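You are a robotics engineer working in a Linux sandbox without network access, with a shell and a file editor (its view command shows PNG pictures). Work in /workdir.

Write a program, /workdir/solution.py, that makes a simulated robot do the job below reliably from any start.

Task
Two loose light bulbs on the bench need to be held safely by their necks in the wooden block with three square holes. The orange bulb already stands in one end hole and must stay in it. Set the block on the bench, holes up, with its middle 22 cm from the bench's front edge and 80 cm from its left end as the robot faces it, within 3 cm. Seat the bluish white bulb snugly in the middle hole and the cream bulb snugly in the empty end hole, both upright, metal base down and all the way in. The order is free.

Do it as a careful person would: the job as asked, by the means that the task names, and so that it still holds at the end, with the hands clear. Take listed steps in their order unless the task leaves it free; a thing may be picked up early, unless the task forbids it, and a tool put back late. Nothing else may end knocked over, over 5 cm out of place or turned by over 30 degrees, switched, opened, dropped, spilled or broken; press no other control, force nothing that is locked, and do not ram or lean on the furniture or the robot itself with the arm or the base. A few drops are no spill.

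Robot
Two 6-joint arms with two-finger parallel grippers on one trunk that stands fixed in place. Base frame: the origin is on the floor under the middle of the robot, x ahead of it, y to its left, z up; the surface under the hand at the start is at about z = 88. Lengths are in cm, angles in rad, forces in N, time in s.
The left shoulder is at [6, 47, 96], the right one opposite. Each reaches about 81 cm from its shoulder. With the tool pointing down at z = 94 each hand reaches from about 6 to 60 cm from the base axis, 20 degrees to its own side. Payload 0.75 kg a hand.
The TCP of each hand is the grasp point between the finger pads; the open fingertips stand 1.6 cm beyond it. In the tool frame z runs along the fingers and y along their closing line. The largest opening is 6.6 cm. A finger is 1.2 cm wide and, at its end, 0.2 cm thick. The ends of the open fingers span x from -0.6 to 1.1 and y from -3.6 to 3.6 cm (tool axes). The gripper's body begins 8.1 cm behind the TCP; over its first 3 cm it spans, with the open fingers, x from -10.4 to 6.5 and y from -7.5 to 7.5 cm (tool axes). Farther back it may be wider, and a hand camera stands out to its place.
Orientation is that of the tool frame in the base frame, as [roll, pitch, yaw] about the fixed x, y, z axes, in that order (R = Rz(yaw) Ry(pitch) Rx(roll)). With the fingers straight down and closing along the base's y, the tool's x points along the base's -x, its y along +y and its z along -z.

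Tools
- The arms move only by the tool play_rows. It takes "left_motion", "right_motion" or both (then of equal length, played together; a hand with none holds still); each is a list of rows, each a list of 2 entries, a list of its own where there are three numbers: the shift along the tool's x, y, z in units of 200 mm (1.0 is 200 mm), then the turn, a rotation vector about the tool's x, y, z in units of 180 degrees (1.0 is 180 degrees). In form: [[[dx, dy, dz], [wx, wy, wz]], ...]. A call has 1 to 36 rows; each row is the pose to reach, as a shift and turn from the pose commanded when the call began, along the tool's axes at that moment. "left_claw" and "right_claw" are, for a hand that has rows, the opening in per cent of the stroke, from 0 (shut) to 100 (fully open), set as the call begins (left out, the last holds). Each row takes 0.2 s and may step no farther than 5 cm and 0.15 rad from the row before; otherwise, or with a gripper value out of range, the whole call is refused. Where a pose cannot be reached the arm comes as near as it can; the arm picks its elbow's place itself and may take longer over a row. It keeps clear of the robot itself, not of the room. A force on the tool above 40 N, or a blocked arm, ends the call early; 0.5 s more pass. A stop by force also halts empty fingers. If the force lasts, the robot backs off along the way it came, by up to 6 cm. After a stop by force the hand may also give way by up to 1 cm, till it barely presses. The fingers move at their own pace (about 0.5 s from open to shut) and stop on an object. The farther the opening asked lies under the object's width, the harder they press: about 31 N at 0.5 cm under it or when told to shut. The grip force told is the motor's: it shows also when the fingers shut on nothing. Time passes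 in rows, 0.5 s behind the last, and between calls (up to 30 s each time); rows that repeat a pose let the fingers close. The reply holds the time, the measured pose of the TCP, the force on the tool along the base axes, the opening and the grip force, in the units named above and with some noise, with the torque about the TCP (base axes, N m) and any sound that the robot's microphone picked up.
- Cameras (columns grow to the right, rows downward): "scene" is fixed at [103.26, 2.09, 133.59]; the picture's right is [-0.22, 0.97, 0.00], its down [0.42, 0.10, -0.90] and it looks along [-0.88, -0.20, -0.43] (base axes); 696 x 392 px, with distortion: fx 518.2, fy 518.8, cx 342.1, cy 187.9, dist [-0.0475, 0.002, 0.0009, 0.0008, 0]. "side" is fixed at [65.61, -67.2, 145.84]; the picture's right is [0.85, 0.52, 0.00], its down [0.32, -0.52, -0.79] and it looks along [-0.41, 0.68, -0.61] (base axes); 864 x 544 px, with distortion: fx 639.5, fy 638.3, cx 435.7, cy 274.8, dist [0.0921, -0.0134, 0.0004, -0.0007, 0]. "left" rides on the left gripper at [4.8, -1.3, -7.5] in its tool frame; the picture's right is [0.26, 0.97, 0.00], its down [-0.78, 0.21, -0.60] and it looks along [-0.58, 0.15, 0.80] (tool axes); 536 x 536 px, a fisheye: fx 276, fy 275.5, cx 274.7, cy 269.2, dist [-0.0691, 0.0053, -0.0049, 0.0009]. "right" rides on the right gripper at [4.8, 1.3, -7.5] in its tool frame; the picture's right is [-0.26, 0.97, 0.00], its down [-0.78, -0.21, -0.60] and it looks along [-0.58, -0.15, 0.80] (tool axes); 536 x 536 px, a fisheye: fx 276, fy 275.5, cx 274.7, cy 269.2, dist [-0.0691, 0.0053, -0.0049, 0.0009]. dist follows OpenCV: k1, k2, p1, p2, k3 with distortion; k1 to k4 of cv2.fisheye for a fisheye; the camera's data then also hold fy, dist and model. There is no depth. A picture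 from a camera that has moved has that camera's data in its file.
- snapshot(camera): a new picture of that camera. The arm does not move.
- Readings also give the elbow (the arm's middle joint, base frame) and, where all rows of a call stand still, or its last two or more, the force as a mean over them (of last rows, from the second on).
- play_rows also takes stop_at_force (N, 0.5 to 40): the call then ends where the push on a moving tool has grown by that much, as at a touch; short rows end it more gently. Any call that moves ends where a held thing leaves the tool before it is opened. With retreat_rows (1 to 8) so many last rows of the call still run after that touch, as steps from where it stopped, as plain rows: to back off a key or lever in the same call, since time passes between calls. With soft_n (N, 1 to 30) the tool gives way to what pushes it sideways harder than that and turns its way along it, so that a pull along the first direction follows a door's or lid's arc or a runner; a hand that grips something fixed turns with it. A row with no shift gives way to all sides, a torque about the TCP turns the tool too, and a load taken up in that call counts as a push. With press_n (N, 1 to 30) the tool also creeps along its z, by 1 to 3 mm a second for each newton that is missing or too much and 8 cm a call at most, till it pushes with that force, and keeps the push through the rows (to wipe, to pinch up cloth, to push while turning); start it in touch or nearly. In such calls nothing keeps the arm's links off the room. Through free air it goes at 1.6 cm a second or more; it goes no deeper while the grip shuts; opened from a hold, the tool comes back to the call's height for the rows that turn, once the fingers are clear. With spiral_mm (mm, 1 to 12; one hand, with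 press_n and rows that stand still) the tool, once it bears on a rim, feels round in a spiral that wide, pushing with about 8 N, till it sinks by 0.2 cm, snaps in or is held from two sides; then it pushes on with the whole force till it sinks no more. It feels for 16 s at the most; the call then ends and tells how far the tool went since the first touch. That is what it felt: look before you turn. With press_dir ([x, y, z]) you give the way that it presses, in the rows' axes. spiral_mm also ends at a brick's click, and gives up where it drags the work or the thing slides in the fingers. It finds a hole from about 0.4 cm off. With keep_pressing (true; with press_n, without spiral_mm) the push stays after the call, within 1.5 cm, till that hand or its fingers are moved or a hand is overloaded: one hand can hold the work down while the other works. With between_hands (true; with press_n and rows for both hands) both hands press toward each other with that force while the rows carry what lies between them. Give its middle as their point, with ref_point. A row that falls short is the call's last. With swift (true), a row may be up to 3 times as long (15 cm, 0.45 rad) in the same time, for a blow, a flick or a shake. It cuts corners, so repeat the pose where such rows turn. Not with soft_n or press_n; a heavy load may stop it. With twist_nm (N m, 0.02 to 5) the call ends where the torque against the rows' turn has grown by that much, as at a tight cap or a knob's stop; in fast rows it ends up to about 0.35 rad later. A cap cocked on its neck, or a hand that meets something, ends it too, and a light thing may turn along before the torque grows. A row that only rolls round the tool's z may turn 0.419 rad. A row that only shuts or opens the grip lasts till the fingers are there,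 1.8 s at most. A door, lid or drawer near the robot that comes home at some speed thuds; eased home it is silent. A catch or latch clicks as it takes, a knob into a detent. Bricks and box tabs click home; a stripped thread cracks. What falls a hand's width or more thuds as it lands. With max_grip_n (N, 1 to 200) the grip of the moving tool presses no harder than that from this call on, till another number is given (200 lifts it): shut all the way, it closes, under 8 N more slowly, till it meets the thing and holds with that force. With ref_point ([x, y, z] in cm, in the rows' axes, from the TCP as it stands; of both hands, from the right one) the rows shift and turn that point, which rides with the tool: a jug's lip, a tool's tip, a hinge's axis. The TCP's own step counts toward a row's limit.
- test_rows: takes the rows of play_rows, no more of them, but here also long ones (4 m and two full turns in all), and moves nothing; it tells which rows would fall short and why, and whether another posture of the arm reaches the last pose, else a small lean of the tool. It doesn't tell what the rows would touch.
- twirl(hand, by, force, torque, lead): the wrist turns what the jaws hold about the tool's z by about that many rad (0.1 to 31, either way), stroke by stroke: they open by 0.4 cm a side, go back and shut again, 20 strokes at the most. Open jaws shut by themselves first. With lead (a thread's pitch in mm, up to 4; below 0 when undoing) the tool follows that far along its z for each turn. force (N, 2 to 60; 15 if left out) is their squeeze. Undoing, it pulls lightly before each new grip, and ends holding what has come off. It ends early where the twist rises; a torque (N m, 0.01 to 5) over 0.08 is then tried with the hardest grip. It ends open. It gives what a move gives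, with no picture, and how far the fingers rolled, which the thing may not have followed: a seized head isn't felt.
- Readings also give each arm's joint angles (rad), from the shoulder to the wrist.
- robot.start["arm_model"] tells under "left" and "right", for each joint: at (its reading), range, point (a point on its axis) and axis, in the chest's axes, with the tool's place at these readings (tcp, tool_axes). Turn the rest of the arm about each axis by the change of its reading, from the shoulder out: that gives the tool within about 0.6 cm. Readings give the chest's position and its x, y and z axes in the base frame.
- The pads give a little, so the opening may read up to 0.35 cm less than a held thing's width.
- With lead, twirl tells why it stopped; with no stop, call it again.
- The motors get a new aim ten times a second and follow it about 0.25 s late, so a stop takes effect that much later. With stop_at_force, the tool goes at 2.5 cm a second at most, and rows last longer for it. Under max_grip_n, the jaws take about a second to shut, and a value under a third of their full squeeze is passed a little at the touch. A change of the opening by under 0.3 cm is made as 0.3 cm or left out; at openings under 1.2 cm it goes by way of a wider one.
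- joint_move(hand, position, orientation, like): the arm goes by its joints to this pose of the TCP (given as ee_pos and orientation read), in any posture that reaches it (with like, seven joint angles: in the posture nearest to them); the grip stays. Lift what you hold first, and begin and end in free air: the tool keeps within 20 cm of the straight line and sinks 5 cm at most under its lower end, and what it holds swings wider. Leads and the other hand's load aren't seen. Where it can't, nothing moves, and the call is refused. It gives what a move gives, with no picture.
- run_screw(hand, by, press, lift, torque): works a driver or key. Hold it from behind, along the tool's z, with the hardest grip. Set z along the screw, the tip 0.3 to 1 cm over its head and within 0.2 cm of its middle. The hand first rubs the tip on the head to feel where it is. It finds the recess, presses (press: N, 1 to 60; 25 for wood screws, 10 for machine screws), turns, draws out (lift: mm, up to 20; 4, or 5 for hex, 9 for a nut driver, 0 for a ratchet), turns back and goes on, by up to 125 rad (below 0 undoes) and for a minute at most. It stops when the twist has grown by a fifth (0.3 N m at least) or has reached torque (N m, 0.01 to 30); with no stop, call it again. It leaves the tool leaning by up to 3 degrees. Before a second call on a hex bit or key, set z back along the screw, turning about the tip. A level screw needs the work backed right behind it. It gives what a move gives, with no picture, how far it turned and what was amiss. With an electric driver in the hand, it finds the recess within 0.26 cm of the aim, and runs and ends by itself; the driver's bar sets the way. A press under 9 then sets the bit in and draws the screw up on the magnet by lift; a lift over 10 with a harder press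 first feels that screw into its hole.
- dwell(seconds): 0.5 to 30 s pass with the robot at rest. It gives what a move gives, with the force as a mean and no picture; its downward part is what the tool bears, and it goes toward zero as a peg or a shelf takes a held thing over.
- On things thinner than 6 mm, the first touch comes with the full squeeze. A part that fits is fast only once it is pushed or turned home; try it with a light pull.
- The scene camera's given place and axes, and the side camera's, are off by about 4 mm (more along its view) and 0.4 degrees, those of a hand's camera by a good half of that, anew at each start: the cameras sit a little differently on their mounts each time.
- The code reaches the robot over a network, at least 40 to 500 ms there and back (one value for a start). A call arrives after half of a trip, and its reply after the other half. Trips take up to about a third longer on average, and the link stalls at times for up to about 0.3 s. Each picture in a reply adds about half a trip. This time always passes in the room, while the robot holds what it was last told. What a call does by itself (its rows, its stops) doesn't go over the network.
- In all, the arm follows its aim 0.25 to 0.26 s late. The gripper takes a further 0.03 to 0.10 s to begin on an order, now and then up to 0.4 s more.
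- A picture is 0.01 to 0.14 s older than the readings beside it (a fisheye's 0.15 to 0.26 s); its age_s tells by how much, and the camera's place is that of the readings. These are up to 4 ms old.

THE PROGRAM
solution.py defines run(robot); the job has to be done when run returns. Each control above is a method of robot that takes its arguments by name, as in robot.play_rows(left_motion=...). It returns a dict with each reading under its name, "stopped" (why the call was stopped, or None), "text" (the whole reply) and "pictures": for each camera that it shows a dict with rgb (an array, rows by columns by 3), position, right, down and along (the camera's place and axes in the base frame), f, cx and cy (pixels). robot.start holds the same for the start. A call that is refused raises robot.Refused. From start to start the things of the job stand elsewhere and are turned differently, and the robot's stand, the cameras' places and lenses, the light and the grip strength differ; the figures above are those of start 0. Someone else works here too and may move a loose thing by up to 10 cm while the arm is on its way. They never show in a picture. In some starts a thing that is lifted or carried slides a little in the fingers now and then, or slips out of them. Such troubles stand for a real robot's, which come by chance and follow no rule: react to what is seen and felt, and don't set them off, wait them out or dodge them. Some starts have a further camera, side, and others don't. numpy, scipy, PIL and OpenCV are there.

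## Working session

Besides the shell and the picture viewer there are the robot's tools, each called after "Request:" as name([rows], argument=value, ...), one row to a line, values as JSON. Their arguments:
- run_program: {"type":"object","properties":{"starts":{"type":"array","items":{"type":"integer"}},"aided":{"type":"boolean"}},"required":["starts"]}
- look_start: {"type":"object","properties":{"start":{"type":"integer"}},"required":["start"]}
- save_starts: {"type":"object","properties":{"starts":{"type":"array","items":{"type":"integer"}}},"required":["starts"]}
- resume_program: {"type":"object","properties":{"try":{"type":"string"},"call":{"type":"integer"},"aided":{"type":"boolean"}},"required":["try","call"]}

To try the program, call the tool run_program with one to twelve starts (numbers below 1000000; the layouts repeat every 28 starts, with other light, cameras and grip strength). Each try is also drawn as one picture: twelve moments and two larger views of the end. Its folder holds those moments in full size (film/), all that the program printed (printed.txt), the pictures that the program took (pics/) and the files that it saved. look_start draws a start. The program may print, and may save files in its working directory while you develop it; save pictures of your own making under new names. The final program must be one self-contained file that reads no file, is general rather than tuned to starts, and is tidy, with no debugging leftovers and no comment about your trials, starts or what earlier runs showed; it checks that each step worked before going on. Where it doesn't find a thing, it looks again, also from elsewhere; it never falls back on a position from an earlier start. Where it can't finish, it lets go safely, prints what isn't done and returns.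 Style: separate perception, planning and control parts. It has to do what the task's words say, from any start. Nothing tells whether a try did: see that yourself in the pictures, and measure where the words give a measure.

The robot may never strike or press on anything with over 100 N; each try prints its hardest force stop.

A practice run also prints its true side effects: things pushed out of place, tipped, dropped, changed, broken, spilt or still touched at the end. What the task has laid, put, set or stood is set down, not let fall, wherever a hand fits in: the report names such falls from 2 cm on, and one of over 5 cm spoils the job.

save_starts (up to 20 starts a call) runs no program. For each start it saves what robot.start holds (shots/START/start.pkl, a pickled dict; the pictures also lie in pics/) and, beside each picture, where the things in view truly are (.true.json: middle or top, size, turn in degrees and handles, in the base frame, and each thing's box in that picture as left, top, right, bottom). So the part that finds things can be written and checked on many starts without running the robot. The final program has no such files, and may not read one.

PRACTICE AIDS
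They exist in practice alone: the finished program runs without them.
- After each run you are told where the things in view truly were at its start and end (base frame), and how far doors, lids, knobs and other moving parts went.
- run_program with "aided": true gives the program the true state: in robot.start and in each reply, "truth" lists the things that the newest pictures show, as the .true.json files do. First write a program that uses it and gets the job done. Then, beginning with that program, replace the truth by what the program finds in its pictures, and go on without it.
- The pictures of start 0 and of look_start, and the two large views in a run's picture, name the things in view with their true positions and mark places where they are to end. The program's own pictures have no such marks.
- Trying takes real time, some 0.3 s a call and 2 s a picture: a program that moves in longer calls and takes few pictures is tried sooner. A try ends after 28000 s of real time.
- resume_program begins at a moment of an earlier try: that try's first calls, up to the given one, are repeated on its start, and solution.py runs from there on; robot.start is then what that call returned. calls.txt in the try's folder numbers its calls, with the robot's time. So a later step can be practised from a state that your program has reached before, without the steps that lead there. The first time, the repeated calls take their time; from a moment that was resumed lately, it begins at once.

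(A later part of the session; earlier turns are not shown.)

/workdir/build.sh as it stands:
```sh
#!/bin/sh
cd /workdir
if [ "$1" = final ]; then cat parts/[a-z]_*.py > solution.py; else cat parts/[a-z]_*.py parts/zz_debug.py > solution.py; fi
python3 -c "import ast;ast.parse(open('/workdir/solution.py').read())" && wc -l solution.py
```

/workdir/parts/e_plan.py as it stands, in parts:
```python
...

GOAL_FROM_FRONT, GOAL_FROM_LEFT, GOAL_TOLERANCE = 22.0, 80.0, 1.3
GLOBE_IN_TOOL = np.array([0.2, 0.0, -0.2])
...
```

View /workdir/tmp/a.png

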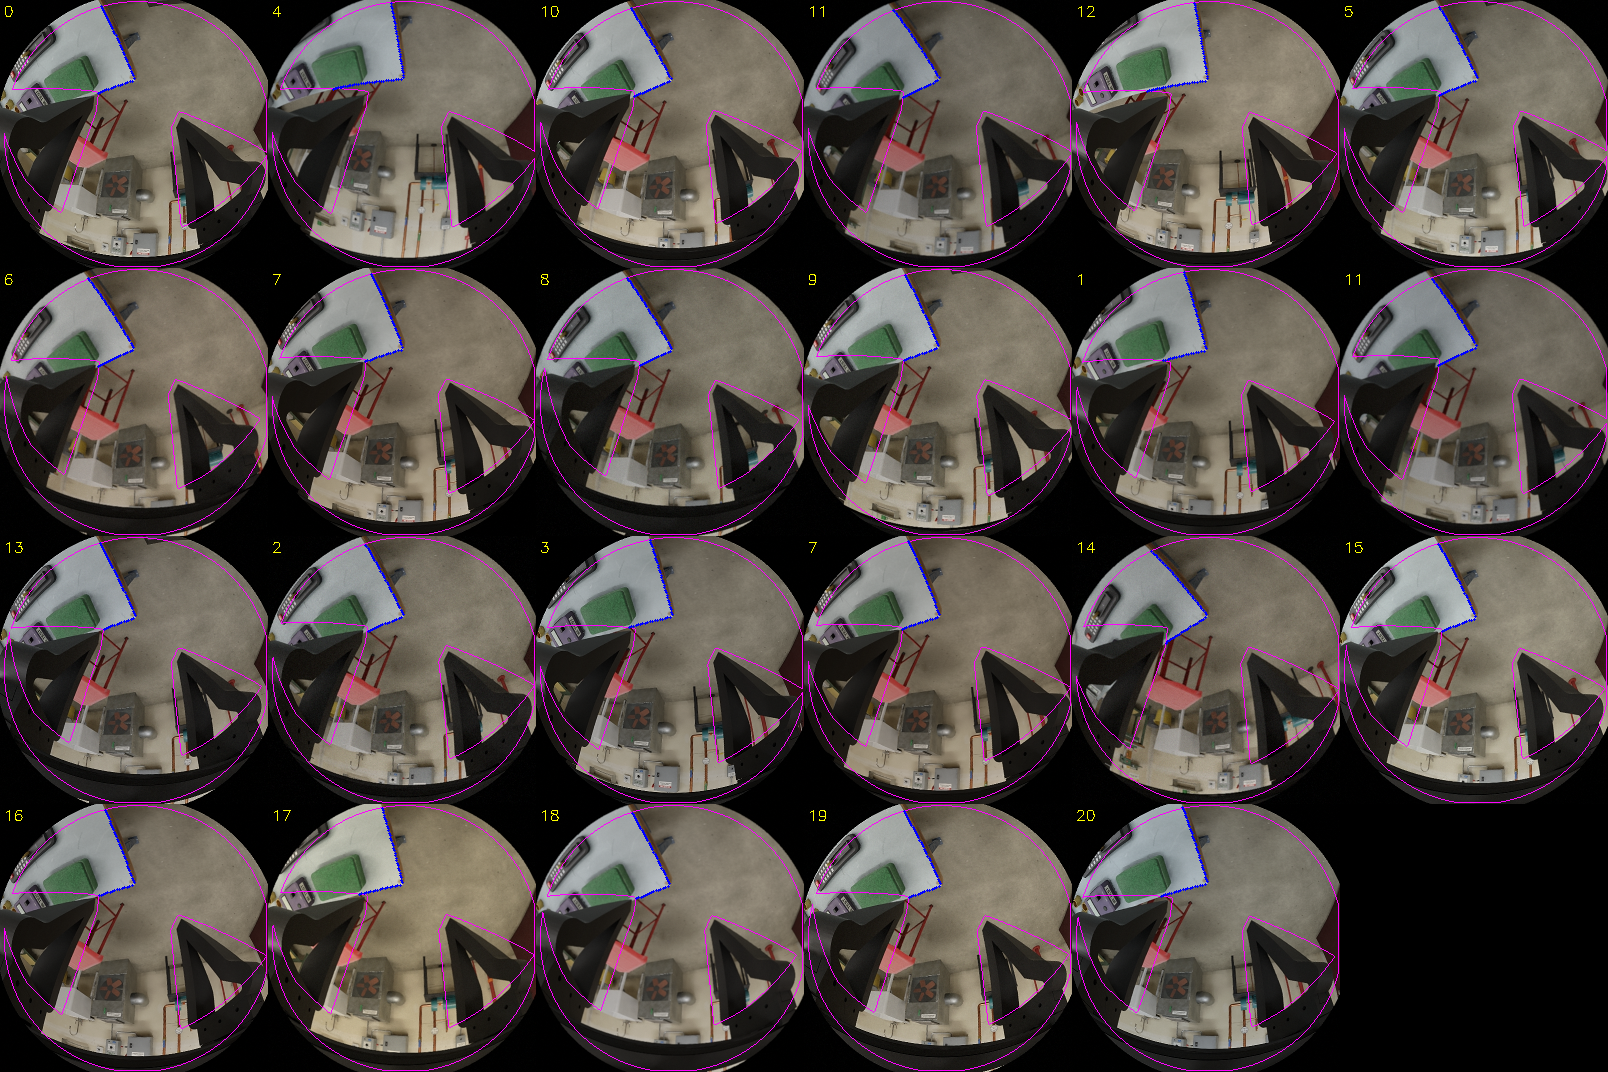

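```bash
cd /workdir && ./build.sh && grep -v "moved" runs/016_start18/log.txt | cut -c1-220 | sed 's/ J\[.*flex\[[^]]*\]//' | grep -B8 -A14 TROUBLE
```

```text
2122 solution.py
[ 29    67]   look right 0.7s or[50.2 -5.5 93.8]e[0.1 0.0 0.0] bl[37.7 8.4 93.3]e[0.2 0.1 0.0] 
[ 33    74]    jaws right 5.34 F[-5 -9 1]
[ 34    74]   look right 0.1s bl[37.6 8.4 93.3]l1e[0.0 0.1 -0.0]  inhand[0.46 0.00 -0.23] ax[-0.72 -0.00 -0.69]
[ 37    77]   look right 0.1s bl[37.7 8.4 95.1]e[0.1 0.1 -0.0]  inhand[0.48 0.02 -0.25] ax[-0.71 0.00 -0.70]
[ 37    77] PLAN 0.6s right bluish c2.5 take None to [50.2 -13.5 96.3] | right cream c2.4 take [41.1 -27.2 95.8] az6 tilt35 to [50.1 -21.5 96.3] | right block c2.6 take [50.1 -22.7 90.8] az90 tilt51 to [52.3 -0.5 88.0]
[ 37    77] PUT_BULB
[ 40    83]   look right 0.9s bl[50.2 -13.5 89.4]y90e[0.1 0.0 0.0]-0 or[50.2 -5.5 93.8]e[0.1 0.0 0.0] bl[37.9 -2.5 95.4]e[0.0 0.0 0.1]L1  inhand[0.48 0.01 -0.27] ax[-0.71
[ 41    87]    STOPPED stopped in row 6 (right hand): the held thing left the tool; the commanded pose is now the measured one
[ 41    87] TROUBLE a move was stopped (stopped in row 6 (right hand): the held thing left the tool; the commanded pose is now the measured one)
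[ 41    87] RECOVER
[ 41    87] LET_GO
[ 42    89]    jaws right 6.56 F[-2 -1 -1]
[ 44    92]   look right 5.2s bl[50.2 -13.5 89.4]y90e[0.1 0.0 0.0]-0 or[50.3 -5.5 93.8]e[0.2 0.0 0.0] bl[39.0 -5.0 91.5]l73e[-0.6 -0.7 1.1]L78 
[ 45    92]   look scene 0.7s bl[50.2 -13.5 89.4]y90e[0.1 -0.0 0.0]-0 or[50.2 -5.5 93.8]e[0.1 -0.0 0.0] bl[40.1 -4.4 90.2]l76e[0.5 -0.1 -0.2]L78 cr[40.8 -27.3 93.3]e[-0.0 0.0 0.0] 
[ 46    92]   look side 0.7s bl[50.2 -13.5 89.4]y90e[0.1 -0.0 0.0]-0 or[50.2 -5.5 93.8]e[0.1 -0.0 0.0] bl[39.7 -4.2 90.3]l78e[0.1 0.1 -0.1]L78 cr[40.8 -27.3 93.3]e[0.0 -0.0 0.0] 
[ 46    92] PLAN 0.5s right bluish c2.8 take [38.7 -6.6 90.6] az68 tilt23 to [50.2 -13.5 96.3] | right cream c2.4 take [41.1 -27.3 95.8] az6 tilt35 to [50.2 -21.5 96.3] | right block c2.6 take [50.1 -22.7 90.8] az90 tilt
[ 46    92] LIFT_BULB
[ 46    92] TAKE
[ 49   107]   look right 0.8s bl[50.2 -13.5 89.4]y90e[0.1 0.0 0.0]-0 or[50.2 -5.5 93.8]e[0.1 0.0 0.0] bl[39.7 -4.1 90.3]l78e[0.1 0.2 -0.1]L78 cr[40.8 -27.3 93.3]e[0.0 0.0 0.0]  J[-0.5 -0.1 0.1 0.7 0.4 -3.2] flex[0.0 -0.0
[ 52   111]   look right 3.9s bl[50.2 -13.5 89.4]y90e[0.1 0.0 0.0]-0 or[50.2 -5.5 93.8]e[0.1 0.0 0.0] bl[39.7 -4.2 90.3]l78e[0.1 0.1 -0.1]L78 
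[ 56   119]   look right 3.9s bl[50.2 -13.5 89.4]y90e[0.1 0.0 0.0]-0 or[50.2 -5.5 93.8]e[0.1 0.0 0.0] bl[39.7 -4.2 90.3]l78e[0.1 0.1 -0.1]L78 
[ 61   130]    jaws right 5.3 F[-9 -11 1]
[ 62   130]   look right 2.9s bl[39.7 -4.2 90.5]l78e[0.1 -0.0 0.1]L78  inhand[0.03 0.01 -0.27] ax[-0.82 -0.01 -0.58]
```

Request:
run_program(starts=[14,21,22,23,24,25,26,27], aided=true)

```text
start 14: the program ran to its end; ended at 277 s after 171 calls; force stops 0; side effects: none; picture: runs/017_start14/film.png
truly, at the start (base frame, cm): bulb holding block middle [56.7, -16.7, 89.4], turned 90.0 degrees; repair bench top top [73.0, -15.0, 88.0], turned -90.0 degrees; daylight bulb middle [53.7, 8.3, 93.3], turned 18.0 degrees; middle bulb block hole top [56.7, -16.7, 88.5], turned 90.0 degrees; warm white bulb middle [49.8, -37.7, 93.3], turned 104.0 degrees; right bulb block hole top [56.7, -24.7, 88.5], turned 90.0 degrees; amber bulb middle [56.7, -8.7, 93.8], turned 90.0 degrees; battery drawer middle [51.9, -15.0, 75.7], slid to 0.0 (shut 0.0, open 36.0); cartridge fuse middle [69.0, 3.5, 89.0], turned 78.0 degrees
truly, at the end (base frame, cm): bulb holding block middle [57.1, -5.6, 89.4], turned 76.0 degrees; repair bench top top [73.0, -15.0, 88.0], turned -90.0 degrees; daylight bulb middle [57.1, -5.5, 93.8], turned -9.0 degrees; middle bulb block hole top [57.1, -5.6, 88.5], turned 76.0 degrees; warm white bulb middle [55.1, -13.3, 93.8], turned 108.0 degrees; right bulb block hole top [55.1, -13.3, 88.5], turned 76.0 degrees; penlight cell middle [50.0, 51.0, 88.6], turned 170.0 degrees; remote battery bay spring contact middle [51.6, 58.0, 90.8], slid to -0.0 (shut 0.0, open 0.8); guest room remote middle [54.0, 58.0, 89.2], turned -90.0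 degrees; sponge middle [46.0, 69.5, 89.6]; guest room remote power key middle [60.8, 58.0, 89.9], slid to -0.0 (shut 0.0, open 0.3); remote tester switch middle [57.2, 67.5, 91.9], turned to -20.0 degrees (shut -20.0, open 20.0); hand tool drawer middle [51.9, 41.0, 75.7], slid to 0.0 (shut 0.0, open 36.0); guest room smoke alarm test key middle [68.5, 45.0, 91.1], slid to -0.0 (shut 0.0, open 0.3); remote tester middle [60.0, 69.0, 89.7], turned -90.0 degrees; smoke alarm battery bay spring contact middle [73.2, 42.5, 92.1], slid to -0.0 (shut 0.0, open 0.6)
truly, parts that move: battery drawer slides from 0 (shut) to 360 (open) mm: 0 at the start, 0 to 0 on the way, 0 at the end; voltage test pen switch turns from -20 (shut) to 20 (open) degrees: -20 at the start, -20 to -20 on the way, -20 at the end; guest room hair dryer reset key slides from 0 (shut) to 3 (open) mm: -0 at the start, -0 to -0 on the way, -0 at the end; hand tool drawer slides from 0 (shut) to 360 (open) mm: 0 at the start, 0 to 0 on the way, 0 at the end; fuse tester switch turns from -20 (shut) to 20 (open) degrees: -20 at the start, -20 to -20 on the way, -20 at the end; guest room smoke alarm test key slides from 0 (shut) to 3 (open) mm: -0 at the start, -0 to -0 on the way, -0 at the end; remote battery bay spring contact slides from 0 (shut) to 8 (open) mm: -0 at the start, -0 to -0 on the way, -0 at the end; guest room remote power key slides from 0 (shut) to 3 (open) mm: -0 at the start, -0 to -0 on the way, -0 at the end
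Done: the bulbs are seated and the block is at its place.

start 21: the program ran to its end; ended at 223 s after 134 calls; force stops 0; side effects: none; picture: runs/017_start21/film.png
truly, at the start (base frame, cm): bulb holding block middle [56.8, -6.7, 89.4], turned 90.0 degrees; repair bench top top [68.0, 0.0, 88.0], turned -90.0 degrees; daylight bulb middle [35.2, 15.1, 93.3], turned 75.0 degrees; middle bulb block hole top [56.8, -6.7, 88.5], turned 90.0 degrees; warm white bulb middle [35.8, -11.3, 93.3], turned 97.0 degrees; right bulb block hole top [56.8, -14.7, 88.5], turned 90.0 degrees; amber bulb middle [56.8, 1.3, 93.8], turned 90.0 degrees; battery drawer middle [46.9, 0.0, 75.7], slid to 0.0 (shut 0.0, open 36.0); cartridge fuse middle [64.0, 19.0, 89.0], turned 78.0 degrees; cartridge fuse middle [65.0, 9.0, 89.0], turned 98.0 degrees
truly, at the end (base frame, cm): bulb holding block middle [52.2, 8.6, 89.4], turned 76.0 degrees; repair bench top top [68.0, 0.0, 88.0], turned -90.0 degrees; daylight bulb middle [52.3, 8.6, 93.8], turned 80.0 degrees; middle bulb block hole top [52.2, 8.6, 88.5], turned 76.0 degrees; warm white bulb middle [50.4, 1.0, 93.8], turned 77.0 degrees; right bulb block hole top [50.2, 0.9, 88.5], turned 76.0 degrees; left hinge screw head middle [34.0, -70.5, 93.5], turned to 0.0 degrees (shut 0.0, open 360.0); left hinge screw middle [34.0, -70.5, 92.2], slid to 0.0 (shut 0.0, open 1.6); penlight cell middle [45.0, 66.0, 88.6], turned 170.0 degrees; voltage test pen switch middle [63.5, 40.2, 89.9], turned to -20.0 degrees (shut -20.0, open 20.0); amber bulb middle [54.2, 16.4, 93.8], turned 76.0 degrees; voltage test pen middle [63.5, 35.3, 88.8], turned -90.0 degrees; middle hinge screw head middle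 [34.0, -76.0, 93.5], turned to 0.0 degrees (shut 0.0, open 360.0); dead battery tub middle [59.7, -61.5, 91.8], turned 90.0 degrees; middle hinge screw middle [34.0, -76.0, 92.2], slid to 0.0 (shut 0.0, open 1.6); remote battery bay spring contact middle [46.6, 73.0, 90.8], slid to -0.0 (shut 0.0, open 0.8)
truly, parts that move: battery drawer slides from 0 (shut) to 360 (open) mm: 0 at the start, 0 to 0 on the way, 0 at the end; left hinge screw head turns from 0 (shut) to 360 (open) degrees: 0 at the start, 0 to 0 on the way, 0 at the end; middle hinge screw head turns from 0 (shut) to 360 (open) degrees: 0 at the start, 0 to 0 on the way, 0 at the end; terminal drawer slides from 0 (shut) to 360 (open) mm: 0 at the start, 0 to 0 on the way, 0 at the end; remote battery bay spring contact slides from 0 (shut) to 8 (open) mm: -0 at the start, -0 to -0 on the way, -0 at the end; hand tool drawer slides from 0 (shut) to 360 (open) mm: 0 at the start, 0 to 0 on the way, 0 at the end; voltage test pen switch turns from -20 (shut) to 20 (open) degrees: -20 at the start, -20 to -20 on the way, -20 at the end; remote tester switch turns from -20 (shut) to 20 (open) degrees: -20 at the start, -20 to -20 on the way, -20 at the end
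Done: the bulbs are seated and the block is at its place.

start 22: the program ran to its end; ended at 225 s after 138 calls; force stops 0; side effects: none; picture: runs/017_start22/film.png
truly, at the start (base frame, cm): bulb holding block middle [53.3, -4.4, 89.4], turned 90.0 degrees; repair bench top top [63.0, -5.0, 88.0], turned -90.0 degrees; daylight bulb middle [31.8, 19.8, 93.3], turned -29.0 degrees; middle bulb block hole top [53.3, -4.4, 88.5], turned 90.0 degrees; warm white bulb middle [46.5, -21.9, 93.3], turned -71.0 degrees; right bulb block hole top [53.3, -12.4, 88.5], turned 90.0 degrees; amber bulb middle [53.3, 3.6, 93.8], turned 90.0 degrees; battery drawer middle [41.9, -5.0, 75.7], slid to 0.0 (shut 0.0, open 36.0); cartridge fuse middle [62.7, 10.0, 89.0], turned 78.0 degrees; cartridge fuse middle [63.7, 0.0, 89.0], turned 98.0 degrees; cable lug middle [63.7, -16.4, 88.6], turned 99.0 degrees; voltage test pen middle [62.2, 26.3, 88.8], turned -90.0 degrees
truly, at the end (base frame, cm): bulb holding block middle [47.3, 4.7, 89.4], turned 91.0 degrees; repair bench top top [63.0, -5.0, 88.0], turned -90.0 degrees; daylight bulb middle [47.3, 4.6, 93.8], turned -131.0 degrees; middle bulb block hole top [47.3, 4.7, 88.5], turned 91.0 degrees; warm white bulb middle [47.4, -3.3, 93.8], turned -59.0 degrees; right bulb block hole top [47.4, -3.3, 88.5], turned 91.0 degrees; penlight cell middle [40.0, 61.0, 88.6], turned 170.0 degrees; remote battery bay spring contact middle [41.6, 68.0, 90.8], slid to -0.0 (shut 0.0, open 0.8); guest room remote middle [44.0, 68.0, 89.2], turned -90.0 degrees; amber bulb middle [47.2, 12.7, 93.8], turned 91.0 degrees; voltage test pen switch middle [62.2, 31.2, 89.9], turned to -20.0 degrees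 (shut -20.0, open 20.0); sleeved wire splice middle [62.5, -37.0, 88.3], turned 85.0 degrees; left hinge screw head middle [29.0, -75.5, 93.5], turned to 0.0 degrees (shut 0.0, open 360.0); guest room smoke alarm middle [62.0, 55.0, 89.9], turned -90.0 degrees; dead battery tub middle [54.7, -66.5, 91.8], turned 90.0 degrees; left hinge screw middle [29.0, -75.5, 92.2], slid to 0.0 (shut 0.0, open 1.6)
truly, parts that move: battery drawer slides from 0 (shut) to 360 (open) mm: 0 at the start, 0 to 0 on the way, 0 at the end; terminal drawer slides from 0 (shut) to 360 (open) mm: 0 at the start, 0 to 0 on the way, 0 at the end; middle hinge screw slides from 0 (shut) to 16 (open) mm: 0 at the start, 0 to 0 on the way, 0 at the end; voltage test pen switch turns from -20 (shut) to 20 (open) degrees: -20 at the start, -20 to -20 on the way, -20 at the end; remote battery bay spring contact slides from 0 (shut) to 8 (open) mm: -0 at the start, -0 to -0 on the way, -0 at the end; hand tool drawer slides from 0 (shut) to 360 (open) mm: 0 at the start, 0 to 0 on the way, 0 at the end; remote tester switch turns from -20 (shut) to 20 (open) degrees: -20 at the start, -20 to -20 on the way, -20 at the end; guest room remote power key slides from 0 (shut) to 3 (open) mm: -0 at the start, -0 to -0 on the way, -0 at the end
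Planning anew: elsewhere than planned for: bluish.
Done: the bulbs are seated and the block is at its place.

start 23: the program ran to its end; ended at 313 s after 172 calls; force stops 0; side effects: none; picture: runs/017_start23/film.png
truly, at the start (base frame, cm): bulb holding block middle [49.7, -9.0, 89.4], turned 90.0 degrees; repair bench top top [63.0, -5.0, 88.0], turned -90.0 degrees; daylight bulb middle [45.3, 14.4, 93.3], turned -11.0 degrees; middle bulb block hole top [49.7, -9.0, 88.5], turned 90.0 degrees; warm white bulb middle [35.5, -24.3, 93.3], turned 56.0 degrees; right bulb block hole top [49.7, -17.0, 88.5], turned 90.0 degrees; amber bulb middle [49.7, -1.0, 93.8], turned 90.0 degrees; cable lug middle [60.0, -14.0, 88.6], turned 99.0 degrees; battery drawer middle [41.9, -5.0, 75.7], slid to 0.0 (shut 0.0, open 36.0); cartridge fuse middle [59.0, 12.4, 89.0], turned 78.0 degrees; cable lug middle [64.5, -12.8, 88.6], turned 92.0 degrees; cartridge fuse middle [60.0, 2.4, 89.0], turned 98.0 degrees; voltage test pen middle [58.5, 28.7, 88.8], turned -90.0 degrees; cable lug middle [69.0, -11.6, 88.6], turned 85.0 degrees; sleeved wire splice middle [62.5, -37.0, 88.3], turned 85.0 degrees; fuse tester switch middle [67.5, 1.9, 91.5], turned to -20.0 degrees (shut -20.0, open 20.0)
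truly, at the end (base frame, cm): bulb holding block middle [47.0, 5.0, 89.4], turned 90.0 degrees; repair bench top top [63.0, -5.0, 88.0], turned -90.0 degrees; daylight bulb middle [47.1, 5.1, 93.8], turned -10.0 degrees; middle bulb block hole top [47.0, 5.0, 88.5], turned 90.0 degrees; warm white bulb middle [47.0, -2.9, 93.8], turned 57.0 degrees; right bulb block hole top [47.1, -3.0, 88.5], turned 90.0 degrees; voltage test pen switch middle [58.5, 33.6, 89.9], turned to -20.0 degrees (shut -20.0, open 20.0); voltage test pen middle [58.5, 28.7, 88.8], turned -90.0 degrees; amber bulb middle [46.9, 13.0, 93.8], turned 90.0 degrees; sleeved wire splice middle [62.5, -37.0, 88.3], turned 85.0 degrees; left hinge screw head middle [29.0, -75.5, 93.5], turned to 0.0 degrees (shut 0.0, open 360.0); dead battery tub middle [54.7, -66.5, 91.8], turned 90.0 degrees; left hinge screw middle [29.0, -75.5, 92.2], slid to 0.0 (shut 0.0, open 1.6); sleeved wire splice middle [67.0, -38.0, 88.3], turned 94.0 degrees; guest room hair dryer reset key middle [72.0, 39.0, 95.3], slid to -0.0 (shut 0.0, open 0.3); terminal drawer middle [41.9, -61.0, 75.7], slid to 0.0 (shut 0.0, open 36.0)
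truly, parts that move: battery drawer slides from 0 (shut) to 360 (open) mm: 0 at the start, 0 to 0 on the way, 0 at the end; fuse tester switch turns from -20 (shut) to 20 (open) degrees: -20 at the start, -20 to -20 on the way, -20 at the end; left hinge screw slides from 0 (shut) to 16 (open) mm: 0 at the start, 0 to 0 on the way, 0 at the end; terminal drawer slides from 0 (shut) to 360 (open) mm: 0 at the start, 0 to 0 on the way, 0 at the end; fuse tester clips spring contact slides from 0 (shut) to 7 (open) mm: -0 at the start, -0 to -0 on the way, -0 at the end; voltage test pen switch turns from -20 (shut) to 20 (open) degrees: -20 at the start, -20 to -20 on the way, -20 at the end; hand tool drawer slides from 0 (shut) to 360 (open) mm: 0 at the start, 0 to 0 on the way, 0 at the end; remote battery bay spring contact slides from 0 (shut) to 8 (open) mm: -0 at the start, -0 to -0 on the way, -0 at the end
Done: the bulbs are seated and the block is at its place.

start 24: the program ran to its end; ended at 324 s after 151 calls; force stops 0; side effects: none; picture: runs/017_start24/film.png
truly, at the start (base frame, cm): bulb holding block middle [59.4, -12.9, 89.4], turned 90.0 degrees; repair bench top top [73.0, -15.0, 88.0], turned -90.0 degrees; daylight bulb middle [45.9, -0.1, 93.3], turned -133.0 degrees; middle bulb block hole top [59.4, -12.9, 88.5], turned 90.0 degrees; warm white bulb middle [51.8, -33.6, 93.3], turned 45.0 degrees; right bulb block hole top [59.4, -20.9, 88.5], turned 90.0 degrees; penlight cell middle [50.0, 51.0, 88.6], turned 170.0 degrees; remote battery bay spring contact middle [51.6, 58.0, 90.8], slid to -0.0 (shut 0.0, open 0.8); guest room remote middle [54.0, 58.0, 89.2], turned -90.0 degrees; sponge middle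 [46.0, 69.5, 89.6]; amber bulb middle [59.4, -4.9, 93.8], turned 90.0 degrees; guest room remote power key middle [60.8, 58.0, 89.9], slid to -0.0 (shut 0.0, open 0.3)
truly, at the end (base frame, cm): bulb holding block middle [57.3, -5.6, 89.4], turned 90.0 degrees; repair bench top top [73.0, -15.0, 88.0], turned -90.0 degrees; daylight bulb middle [57.2, -5.5, 93.8], turned -151.0 degrees; middle bulb block hole top [57.3, -5.6, 88.5], turned 90.0 degrees; warm white bulb middle [57.3, -13.7, 93.8], turned -73.0 degrees; right bulb block hole top [57.2, -13.6, 88.5], turned 90.0 degrees; penlight cell middle [50.0, 51.0, 88.6], turned 170.0 degrees; guest room remote middle [54.0, 58.0, 89.2], turned -90.0 degrees; sponge middle [46.0, 69.5, 89.6]; guest room remote power key middle [60.8, 58.0, 89.9], slid to -0.0 (shut 0.0, open 0.3); hand tool drawer middle [51.9, 41.0, 75.7], slid to 0.0 (shut 0.0, open 36.0); guest room smoke alarm test key middle [68.5, 45.0, 91.1], slid to -0.0 (shut 0.0, open 0.3); remote tester middle [60.0, 69.0, 89.7], turned -90.0 degrees; smoke alarm battery bay spring contact middle [73.2, 42.5, 92.1], slid to -0.0 (shut 0.0, open 0.6); guest room smoke alarm middle [72.0, 45.0, 89.9], turned -90.0 degrees
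truly, parts that move: remote battery bay spring contact slides from 0 (shut) to 8 (open) mm: -0 at the start, -0 to -0 on the way, -0 at the end; guest room remote power key slides from 0 (shut) to 3 (open) mm: -0 at the start, -0 to -0 on the way, -0 at the end; voltage test pen switch turns from -20 (shut) to 20 (open) degrees: -20 at the start, -20 to -20 on the way, -20 at the end; hand tool drawer slides from 0 (shut) to 360 (open) mm: 0 at the start, 0 to 0 on the way, 0 at the end; guest room smoke alarm test key slides from 0 (shut) to 3 (open) mm: -0 at the start, -0 to -0 on the way, -0 at the end; battery drawer slides from 0 (shut) to 360 (open) mm: 0 at the start, 0 to 0 on the way, 0 at the end; fuse tester switch turns from -20 (shut) to 20 (open) degrees: -20 at the start, -20 to -20 on the way, -20 at the end; remote tester switch turns from -20 (shut) to 20 (open) degrees: -20 at the start, -20 to -20 on the way, -20 at the end
Planning anew: elsewhere than planned for: cream.
Done: the bulbs are seated and the block is at its place.

start 25: the program ran to its end; ended at 239 s after 146 calls; force stops 0; side effects: none; picture: runs/017_start25/film.png
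truly, at the start (base frame, cm): bulb holding block middle [52.6, -16.9, 89.4], turned 90.0 degrees; repair bench top top [63.0, -15.0, 88.0], turned -90.0 degrees; daylight bulb middle [46.0, 17.4, 93.3], turned -84.0 degrees; middle bulb block hole top [52.6, -16.9, 88.5], turned 90.0 degrees; warm white bulb middle [41.5, -23.0, 93.3], turned 116.0 degrees; right bulb block hole top [52.6, -24.9, 88.5], turned 90.0 degrees; amber bulb middle [52.6, -8.9, 93.8], turned 90.0 degrees; battery drawer middle [41.9, -15.0, 75.7], slid to 0.0 (shut 0.0, open 36.0); cable lug middle [60.0, -22.8, 88.6], turned 99.0 degrees; cartridge fuse middle [59.0, 3.6, 89.0], turned 78.0 degrees; cartridge fuse middle [60.0, -6.4, 89.0], turned 98.0 degrees; voltage test pen middle [58.5, 19.9, 88.8], turned -90.0 degrees; cable lug middle [64.5, -21.6, 88.6], turned 92.0 degrees; voltage test pen switch middle [58.5, 24.8, 89.9], turned to -20.0 degrees (shut -20.0, open 20.0); fuse tester switch middle [67.5, -6.9, 91.5], turned to -20.0 degrees (shut -20.0, open 20.0); cable lug middle [69.0, -20.4, 88.6], turned 85.0 degrees
truly, at the end (base frame, cm): bulb holding block middle [47.1, -6.3, 89.4], turned 75.0 degrees; repair bench top top [63.0, -15.0, 88.0], turned -90.0 degrees; daylight bulb middle [47.1, -6.2, 93.8], turned -126.0 degrees; middle bulb block hole top [47.1, -6.3, 88.5], turned 75.0 degrees; warm white bulb middle [45.2, -13.8, 93.8], turned 110.0 degrees; right bulb block hole top [45.0, -14.0, 88.5], turned 75.0 degrees; penlight cell middle [40.0, 51.0, 88.6], turned 170.0 degrees; guest room remote middle [44.0, 58.0, 89.2], turned -90.0 degrees; guest room remote power key middle [50.8, 58.0, 89.9], slid to -0.0 (shut 0.0, open 0.3); guest room smoke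 alarm test key middle [58.5, 45.0, 91.1], slid to -0.0 (shut 0.0, open 0.3); sponge middle [36.0, 69.5, 89.6]; smoke alarm battery bay spring contact middle [63.2, 42.5, 92.1], slid to -0.0 (shut 0.0, open 0.6); guest room smoke alarm middle [62.0, 45.0, 89.9], turned -90.0 degrees; sleeved wire splice middle [62.5, -47.0, 88.3], turned 85.0 degrees; voltage test pen switch middle [58.5, 24.8, 89.9], turned to -20.0 degrees (shut -20.0, open 20.0); remote tester middle [50.0, 69.0, 89.7], turned -90.0 degrees
truly, parts that move: battery drawer slides from 0 (shut) to 360 (open) mm: 0 at the start, 0 to 0 on the way, 0 at the end; voltage test pen switch turns from -20 (shut) to 20 (open) degrees: -20 at the start, -20 to -20 on the way, -20 at the end; fuse tester switch turns from -20 (shut) to 20 (open) degrees: -20 at the start, -20 to -20 on the way, -20 at the end; guest room smoke alarm test key slides from 0 (shut) to 3 (open) mm: -0 at the start, -0 to -0 on the way, -0 at the end; smoke alarm battery bay spring contact slides from 0 (shut) to 6 (open) mm: -0 at the start, -0 to -0 on the way, -0 at the end; guest room hair dryer reset key slides from 0 (shut) to 3 (open) mm: -0 at the start, -0 to -0 on the way, -0 at the end; guest room remote power key slides from 0 (shut) to 3 (open) mm: -0 at the start, -0 to -0 on the way, -0 at the end; hand tool drawer slides from 0 (shut) to 360 (open) mm: 0 at the start, 0 to 0 on the way, 0 at the end
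Planning anew: not seen where expected: cream.
Done: the bulbs are seated and the block is at its place.

start 26: the program ran to its end; ended at 260 s after 136 calls; force stops 0; side effects: none; picture: runs/017_start26/film.png
truly, at the start (base frame, cm): bulb holding block middle [60.9, -9.4, 89.4], turned 90.0 degrees; repair bench top top [68.0, -5.0, 88.0], turned -90.0 degrees; daylight bulb middle [46.2, 16.7, 93.3], turned -102.0 degrees; middle bulb block hole top [60.9, -9.4, 88.5], turned 90.0 degrees; warm white bulb middle [49.0, -21.8, 93.3], turned 34.0 degrees; right bulb block hole top [60.9, -17.4, 88.5], turned 90.0 degrees; amber bulb middle [60.9, -1.4, 93.8], turned 90.0 degrees; battery drawer middle [46.9, -5.0, 75.7], slid to 0.0 (shut 0.0, open 36.0); cable lug middle [68.5, -16.4, 88.6], turned 99.0 degrees; cartridge fuse middle [67.5, 10.0, 89.0], turned 78.0 degrees
truly, at the end (base frame, cm): bulb holding block middle [52.2, 4.4, 89.4], turned 76.0 degrees; repair bench top top [68.0, -5.0, 88.0], turned -90.0 degrees; daylight bulb middle [52.3, 4.3, 93.8], turned -144.0 degrees; middle bulb block hole top [52.2, 4.4, 88.5], turned 76.0 degrees; warm white bulb middle [50.3, -3.2, 93.8], turned -22.0 degrees; right bulb block hole top [50.2, -3.3, 88.5], turned 76.0 degrees; left hinge screw head middle [34.0, -75.5, 93.5], turned to 0.0 degrees (shut 0.0, open 360.0); left hinge screw middle [34.0, -75.5, 92.2], slid to 0.0 (shut 0.0, open 1.6); amber bulb middle [54.1, 12.2, 93.8], turned 76.0 degrees; dead battery tub middle [59.7, -66.5, 91.8], turned 90.0 degrees; sleeved wire splice middle [67.5, -37.0, 88.3], turned 85.0 degrees; voltage test pen switch middle [67.0, 31.2, 89.9], turned to -20.0 degrees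 (shut -20.0, open 20.0); terminal drawer middle [46.9, -61.0, 75.7], slid to 0.0 (shut 0.0, open 36.0); middle hinge screw head middle [34.0, -81.0, 93.5], turned to 0.0 degrees (shut 0.0, open 360.0); voltage test pen middle [67.0, 26.3, 88.8], turned -90.0 degrees; middle hinge screw middle [34.0, -81.0, 92.2], slid to 0.0 (shut 0.0, open 1.6)
truly, parts that move: battery drawer slides from 0 (shut) to 360 (open) mm: 0 at the start, 0 to 0 on the way, 0 at the end; left hinge screw head turns from 0 (shut) to 360 (open) degrees: 0 at the start, 0 to 0 on the way, 0 at the end; left hinge screw slides from 0 (shut) to 16 (open) mm: 0 at the start, 0 to 0 on the way, 0 at the end; terminal drawer slides from 0 (shut) to 360 (open) mm: 0 at the start, 0 to 0 on the way, 0 at the end; middle hinge screw head turns from 0 (shut) to 360 (open) degrees: 0 at the start, 0 to 0 on the way, 0 at the end; middle hinge screw slides from 0 (shut) to 16 (open) mm: 0 at the start, 0 to 0 on the way, 0 at the end; voltage test pen switch turns from -20 (shut) to 20 (open) degrees: -20 at the start, -20 to -20 on the way, -20 at the end; hand tool drawer slides from 0 (shut) to 360 (open) mm: 0 at the start, 0 to 0 on the way, 0 at the end
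Done: the bulbs are seated and the block is at its place.

start 27: the program ran to its end; ended at 245 s after 133 calls; force stops 0; side effects: none; picture: runs/017_start27/film.png
truly, at the start (base frame, cm): bulb holding block middle [53.5, -8.9, 89.4], turned 90.0 degrees; repair bench top top [63.0, -5.0, 88.0], turned -90.0 degrees; daylight bulb middle [50.3, 23.5, 93.3], turned -82.0 degrees; middle bulb block hole top [53.5, -8.9, 88.5], turned 90.0 degrees; warm white bulb middle [43.0, -19.5, 93.3], turned 126.0 degrees; right bulb block hole top [53.5, -16.9, 88.5], turned 90.0 degrees; amber bulb middle [53.5, -0.9, 93.8], turned 90.0 degrees; battery drawer middle [41.9, -5.0, 75.7], slid to 0.0 (shut 0.0, open 36.0); cable lug middle [63.1, -16.4, 88.6], turned 99.0 degrees; cartridge fuse middle [62.1, 10.0, 89.0], turned 78.0 degrees; cable lug middle [67.6, -15.2, 88.6], turned 92.0 degrees; cartridge fuse middle [63.1, 0.0, 89.0], turned 98.0 degrees; sleeved wire splice middle [62.5, -37.0, 88.3], turned 85.0 degrees; voltage test pen middle [61.6, 26.3, 88.8], turned -90.0 degrees
truly, at the end (base frame, cm): bulb holding block middle [47.0, 5.0, 89.4], turned 91.0 degrees; repair bench top top [63.0, -5.0, 88.0], turned -90.0 degrees; daylight bulb middle [47.2, 5.0, 93.8], turned -23.0 degrees; middle bulb block hole top [47.0, 5.0, 88.5], turned 91.0 degrees; warm white bulb middle [47.2, -2.9, 93.8], turned 140.0 degrees; right bulb block hole top [47.2, -3.0, 88.5], turned 91.0 degrees; penlight cell middle [40.0, 61.0, 88.6], turned 170.0 degrees; remote battery bay spring contact middle [41.6, 68.0, 90.8], slid to -0.0 (shut 0.0, open 0.8); guest room smoke alarm test key middle [58.5, 55.0, 91.1], slid to -0.0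 (shut 0.0, open 0.3); guest room remote middle [44.0, 68.0, 89.2], turned -90.0 degrees; amber bulb middle [46.9, 13.0, 93.8], turned 91.0 degrees; smoke alarm battery bay spring contact middle [63.2, 52.5, 92.1], slid to -0.0 (shut 0.0, open 0.6); voltage test pen switch middle [61.6, 31.2, 89.9], turned to -20.0 degrees (shut -20.0, open 20.0); sleeved wire splice middle [62.5, -37.0, 88.3], turned 85.0 degrees; guest room remote power key middle [50.8, 68.0, 89.9], slid to -0.0 (shut 0.0, open 0.3); guest room smoke alarm middle [62.0, 55.0, 89.9], turned -90.0 degrees
truly, parts that move: battery drawer slides from 0 (shut) to 360 (open) mm: 0 at the start, 0 to 0 on the way, 0 at the end; left hinge screw head turns from 0 (shut) to 360 (open) degrees: 0 at the start, 0 to 0 on the way, 0 at the end; left hinge screw slides from 0 (shut) to 16 (open) mm: 0 at the start, 0 to 0 on the way, 0 at the end; terminal drawer slides from 0 (shut) to 360 (open) mm: 0 at the start, 0 to 0 on the way, 0 at the end; voltage test pen switch turns from -20 (shut) to 20 (open) degrees: -20 at the start, -20 to -20 on the way, -20 at the end; guest room hair dryer reset key slides from 0 (shut) to 3 (open) mm: -0 at the start, -0 to -0 on the way, -0 at the end; guest room smoke alarm test key slides from 0 (shut) to 3 (open) mm: -0 at the start, -0 to -0 on the way, -0 at the end; smoke alarm battery bay spring contact slides from 0 (shut) to 6 (open) mm: -0 at the start, -0 to -0 on the way, -0 at the end
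Done: the bulbs are seated and the block is at its place.
```

```bash
cd /workdir && python3 summ.py '017_*'
```

```text
017_start14 t0 goal[0.1, -0.6] yaw76 z[93.8, 93.8, 93.8] hi[4, 4] LPLPLPDC
017_start21 t0 goal[0.2, -1.4] yaw76 z[93.8, 93.8, 93.8] hi[4, 4] LPDLPC
017_start22 t0 goal[0.3, -0.3] yaw91 z[93.8, 93.8, 93.8] hi[5, 4] LPDL!LPC
      87 T elsewhere than planned for: bluish
017_start23 t0 goal[0.0, 0.0] yaw90 z[93.8, 93.8, 93.8] hi[4, 4] LPLPLPDC
017_start24 t0 goal[0.3, -0.6] yaw90 z[93.8, 93.8, 93.8] hi[4, 5] LPL!LPDC
      66 T elsewhere than planned for: cream
017_start25 t0 goal[0.1, -1.3] yaw75 z[93.8, 93.8, 93.8] hi[4, 5] L!LPDLPC
      23 T not seen where expected: cream
017_start26 t0 goal[0.2, -0.6] yaw76 z[93.8, 93.8, 93.8] hi[4, 4] LPDLPC
017_start27 t0 goal[0.0, 0.0] yaw91 z[93.8, 93.8, 93.8] hi[5, 4] LPDLPC
```

```bash
cd /workdir && for s in 21 25 26 14; do grep -E "GOAL|RESULT" runs/017_start$s/log.txt; done; for s in 22 24 25; do echo == $s; grep -v "moved" runs/017_start$s/log.txt | cut -c1-200 | sed 's/ J\[.*flex\[[^]]*\]//' | grep -B4 -A4 TROUBLE; done; grep -A22 DRAG_BLOCK runs/017_start21/log.txt | cut -c1-170 | sed 's/ J\[.*flex\[[^]]*\]//' | tail -16
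```

```text
[ 16    38] GOAL [52.9 9.1 88.0] -0.2
[128   210] CHECK_RESULT
[134   222] RESULT goal [52.7 8.9 88.0] block [52.6 8.6 88.0]
[ 17    35] GOAL [47.2 -5.8 88.0] -0.3
[139   226] CHECK_RESULT
[146   239] RESULT goal [47.1 -5.9 88.0] block [47.0 -6.2 88.0]
[ 17    38] GOAL [52.2 4.6 88.0] 0.1
[130   246] CHECK_RESULT
[136   258] RESULT goal [52.0 4.3 88.0] block [52.0 4.4 88.0]
[ 16    38] GOAL [57.2 -5.6 88.0] -0.2
[165   263] CHECK_RESULT
[171   275] RESULT goal [57.4 -5.4 88.0] block [57.3 -5.3 88.0]
== 22
[ 83   134] PLAN 1.4s left bluish c4.5 take [32.4 19.6 95.8] az-18 tilt45 to [47.4 4.6 96.3]
[ 83   134] LIFT_BULB
[ 83   134] TAKE
[ 87   147]   look left 4.8s bl[47.5 4.6 89.4]y90e[0.2 -0.1 0.0]-1 or[47.5 12.6 93.8]e[0.3 -0.1 0.0] bl[33.3 9.9 90.3]l78e[0.2 -0.1 -0.1]L78 
[ 87   147] TROUBLE elsewhere than planned for: bluish
[ 87   147] RECOVER
[ 88   147]   look scene 0.9s bl[47.5 4.6 89.4]y90e[0.2 -0.1 0.0]-1 or[47.4 12.6 93.8]e[0.2 -0.1 0.0] cr[47.6 -3.4 93.8]e[0.2 -0.1 0.0] bl[33.3 10.0 90.3]l77e[0.2 -0.0 -0.1]L78 
[ 89   147]   look side 1.1s bl[47.5 4.6 89.4]y90e[0.2 -0.1 0.0]-1 or[47.4 12.6 93.8]e[0.2 -0.1 0.0] cr[47.6 -3.4 93.8]e[0.2 -0.1 0.0] bl[33.3 9.9 90.3]l77e[0.2 -0.1 -0.1]L78 
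[ 89   147] PLAN 0.9s left bluish c4.5 take [32.9 12.4 90.6] az-81 tilt23 to [47.5 4.6 96.3]
== 24
[ 63   129] PLAN 0.4s right cream c2.6 take [52.3 -33.6 95.8] az48 tilt45 to [59.7 -21.1 96.3] | right block c2.8 take [58.5 -21.1 90.8] az-0 tilt44 to [57.5 -5.7 88.0]
[ 63   129] LIFT_BULB
[ 63   129] TAKE
[ 66   138]   look right 4.4s bl[59.7 -13.0 89.4]y90e[0.3 -0.1 0.0]-0 cr[62.5 -37.6 90.3]l78e[0.3 -0.3 -0.1]L78 bl[59.7 -13.0 93.8]e[0.4 -0.2 0.0] 
[ 66   138] TROUBLE elsewhere than planned for: cream
[ 66   138] RECOVER
[ 67   138]   look scene 1.1s bl[59.7 -13.0 89.4]y90e[0.3 -0.1 0.0]-0 cr[62.5 -37.4 90.3]l78e[0.3 -0.1 -0.1]L78 or[59.8 -5.0 93.8]e[0.4 -0.1 0.0] bl[59.7 -13.0 93.8]e[0.4 -0.2 0.0] 
[ 68   138]   look side 1.1s bl[59.7 -13.0 89.4]y90e[0.3 -0.1 0.0]-0 cr[62.6 -37.5 90.3]l78e[0.4 -0.2 -0.1]L78 or[59.7 -5.0 93.8]e[0.3 -0.1 0.0] bl[59.7 -13.0 93.8]e[0.4 -0.2 0.0] 
[ 68   138] PLAN 0.5s right cream c2.6 take [60.2 -36.6 90.6] az-20 tilt33 to [59.7 -21.0 96.3] | right block c2.8 take [58.5 -21.0 90.8] az-0 tilt44 to [57.6 -5.7 88.0]
== 25
[ 17    35] TAKE
[ 21    47]   look right 3.1s bl[52.5 -16.8 89.4]y90e[-0.1 0.1 0.0]-0 cr?[41.4 -22.9 93.3]e[13.9 -0.0 3.2]L71 
[ 22    47]   look right 3.6s bl[52.5 -16.8 89.4]y90e[-0.1 0.1 0.0]-0 cr?[41.3 -22.9 93.3]e[13.8 -0.0 3.2]L71 
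[ 23    47]   look scene 4.5s bl[52.5 -16.8 89.4]y90e[-0.1 0.1 0.0]+0 bl[45.8 17.5 93.3]e[-0.2 0.1 0.0] or[52.5 -8.8 93.8]e[-0.1 0.1 0.0] cr[27.2 -22.8 90.1]l72e[-0.3 0.1 -0.0]L71 
[ 23    47] TROUBLE not seen where expected: cream
[ 23    47] RECOVER
[ 24    47]   look scene 0.9s bl[52.5 -16.8 89.4]y90e[-0.1 0.1 0.0]+0 bl[45.8 17.5 93.3]e[-0.2 0.1 0.0] or[52.5 -8.8 93.8]e[-0.1 0.1 0.0] cr[27.2 -22.8 90.1]l72e[-0.3 0.1 -0.0]L71 
[ 25    47]   look side 0.7s bl[52.5 -16.8 89.4]y90e[-0.1 0.1 0.0]+0 bl[45.8 17.6 93.3]e[-0.2 0.2 0.0] or[52.5 -8.8 93.8]e[-0.1 0.1 0.0] cr[27.2 -22.8 90.1]l72e[-0.3 0.1 -0.0]L71 
[ 25    47] PLAN 1.8s right cream c2.4 take [29.6 -22.9 90.6] az177 tilt33 to [52.5 -24.8 96.3] | right block c2.9 take [52.5 -26.0 90.8] az90 tilt51 to [47.1 -5.9 88.0] | left bluish c5.4 take [46.1 
[ 70   120]   look right 0.1s bl[57.0 -6.6 89.4]y90e[0.2 0.1 0.0]-0 cr[57.0 -14.6 93.8]e[0.1 -0.1 0.0] 
[ 71   122]    moved right [57.1 -17.3 92.3] az89 tilt53 miss[-0.05 -0.03 -0.01] F[-20 -7 2]
[ 73   125]    moved right [57.1 -15.8 91.2] az89 tilt52 miss[0.02 -0.11 -0.02] F[-1 1 4]
[ 74   127]    jaws right 5.96 F[-12 -2 3]
[ 76   131]    moved right [52.9 -9.2 91.1] az82 tilt52 miss[-0.14 0.07 -0.04] F[22 7 -3]
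[ 77   131]   look right 0.1s cr[52.9 -7.8 93.8]e[0.2 -0.0 0.0] 
[ 79   135]    moved right [50.0 0.1 91.1] az74 tilt52 miss[0.25 -0.31 0.04] F[-19 -14 3]
[ 80   135]   look right 0.1s cr[50.2 1.4 93.8]e[0.2 0.0 0.0] 
[ 82   138]    moved right [50.2 -0.2 91.0] az74 tilt52 miss[0.07 -0.13 0.02] F[16 14 -4]
[ 82   138] LET_GO
[ 83   140]    jaws right 6.6 F[4 5 -6]
[ 85   143]   look right 0.2s bl[52.4 8.7 89.4]y75e[0.2 0.1 0.0]-1 cr[50.4 1.0 93.8]e[0.0 -0.0 0.0] 
[ 86   143]   look scene 0.9s bl[52.4 8.8 89.4]y76e[0.2 0.2 0.0]-0 or[54.4 16.5 93.8]e[0.2 0.1 0.0] bl[35.4 15.2 93.3]e[0.2 0.1 0.0] cr[50.4 1.0 93.8]e[0.0 0.0 0.0] 
[ 86   143] PLAN 0.1s left bluish c4.1 take [35.7 15.1 95.8] az-18 tilt45 to [52.4 8.8 96.3]
[ 86   143] LIFT_BULB
[ 86   143] TAKE
```

```bash
cd /workdir && sed -i 's/GOAL_FROM_FRONT, GOAL_FROM_LEFT, GOAL_TOLERANCE = 22.0, 80.0, 1.3/GOAL_FROM_FRONT, GOAL_FROM_LEFT, GOAL_TOLERANCE = 22.0, 80.0, 1.1/' parts/e_plan.py && ./build.sh && rm -rf parts_v3 && cp -r parts parts_v3 && df -h /workdir | tail -1 && du -sh runs
```

```text
2122 solution.py
/dev/vda        252G  3.7G   78G   5% /
2.1G	runs
```

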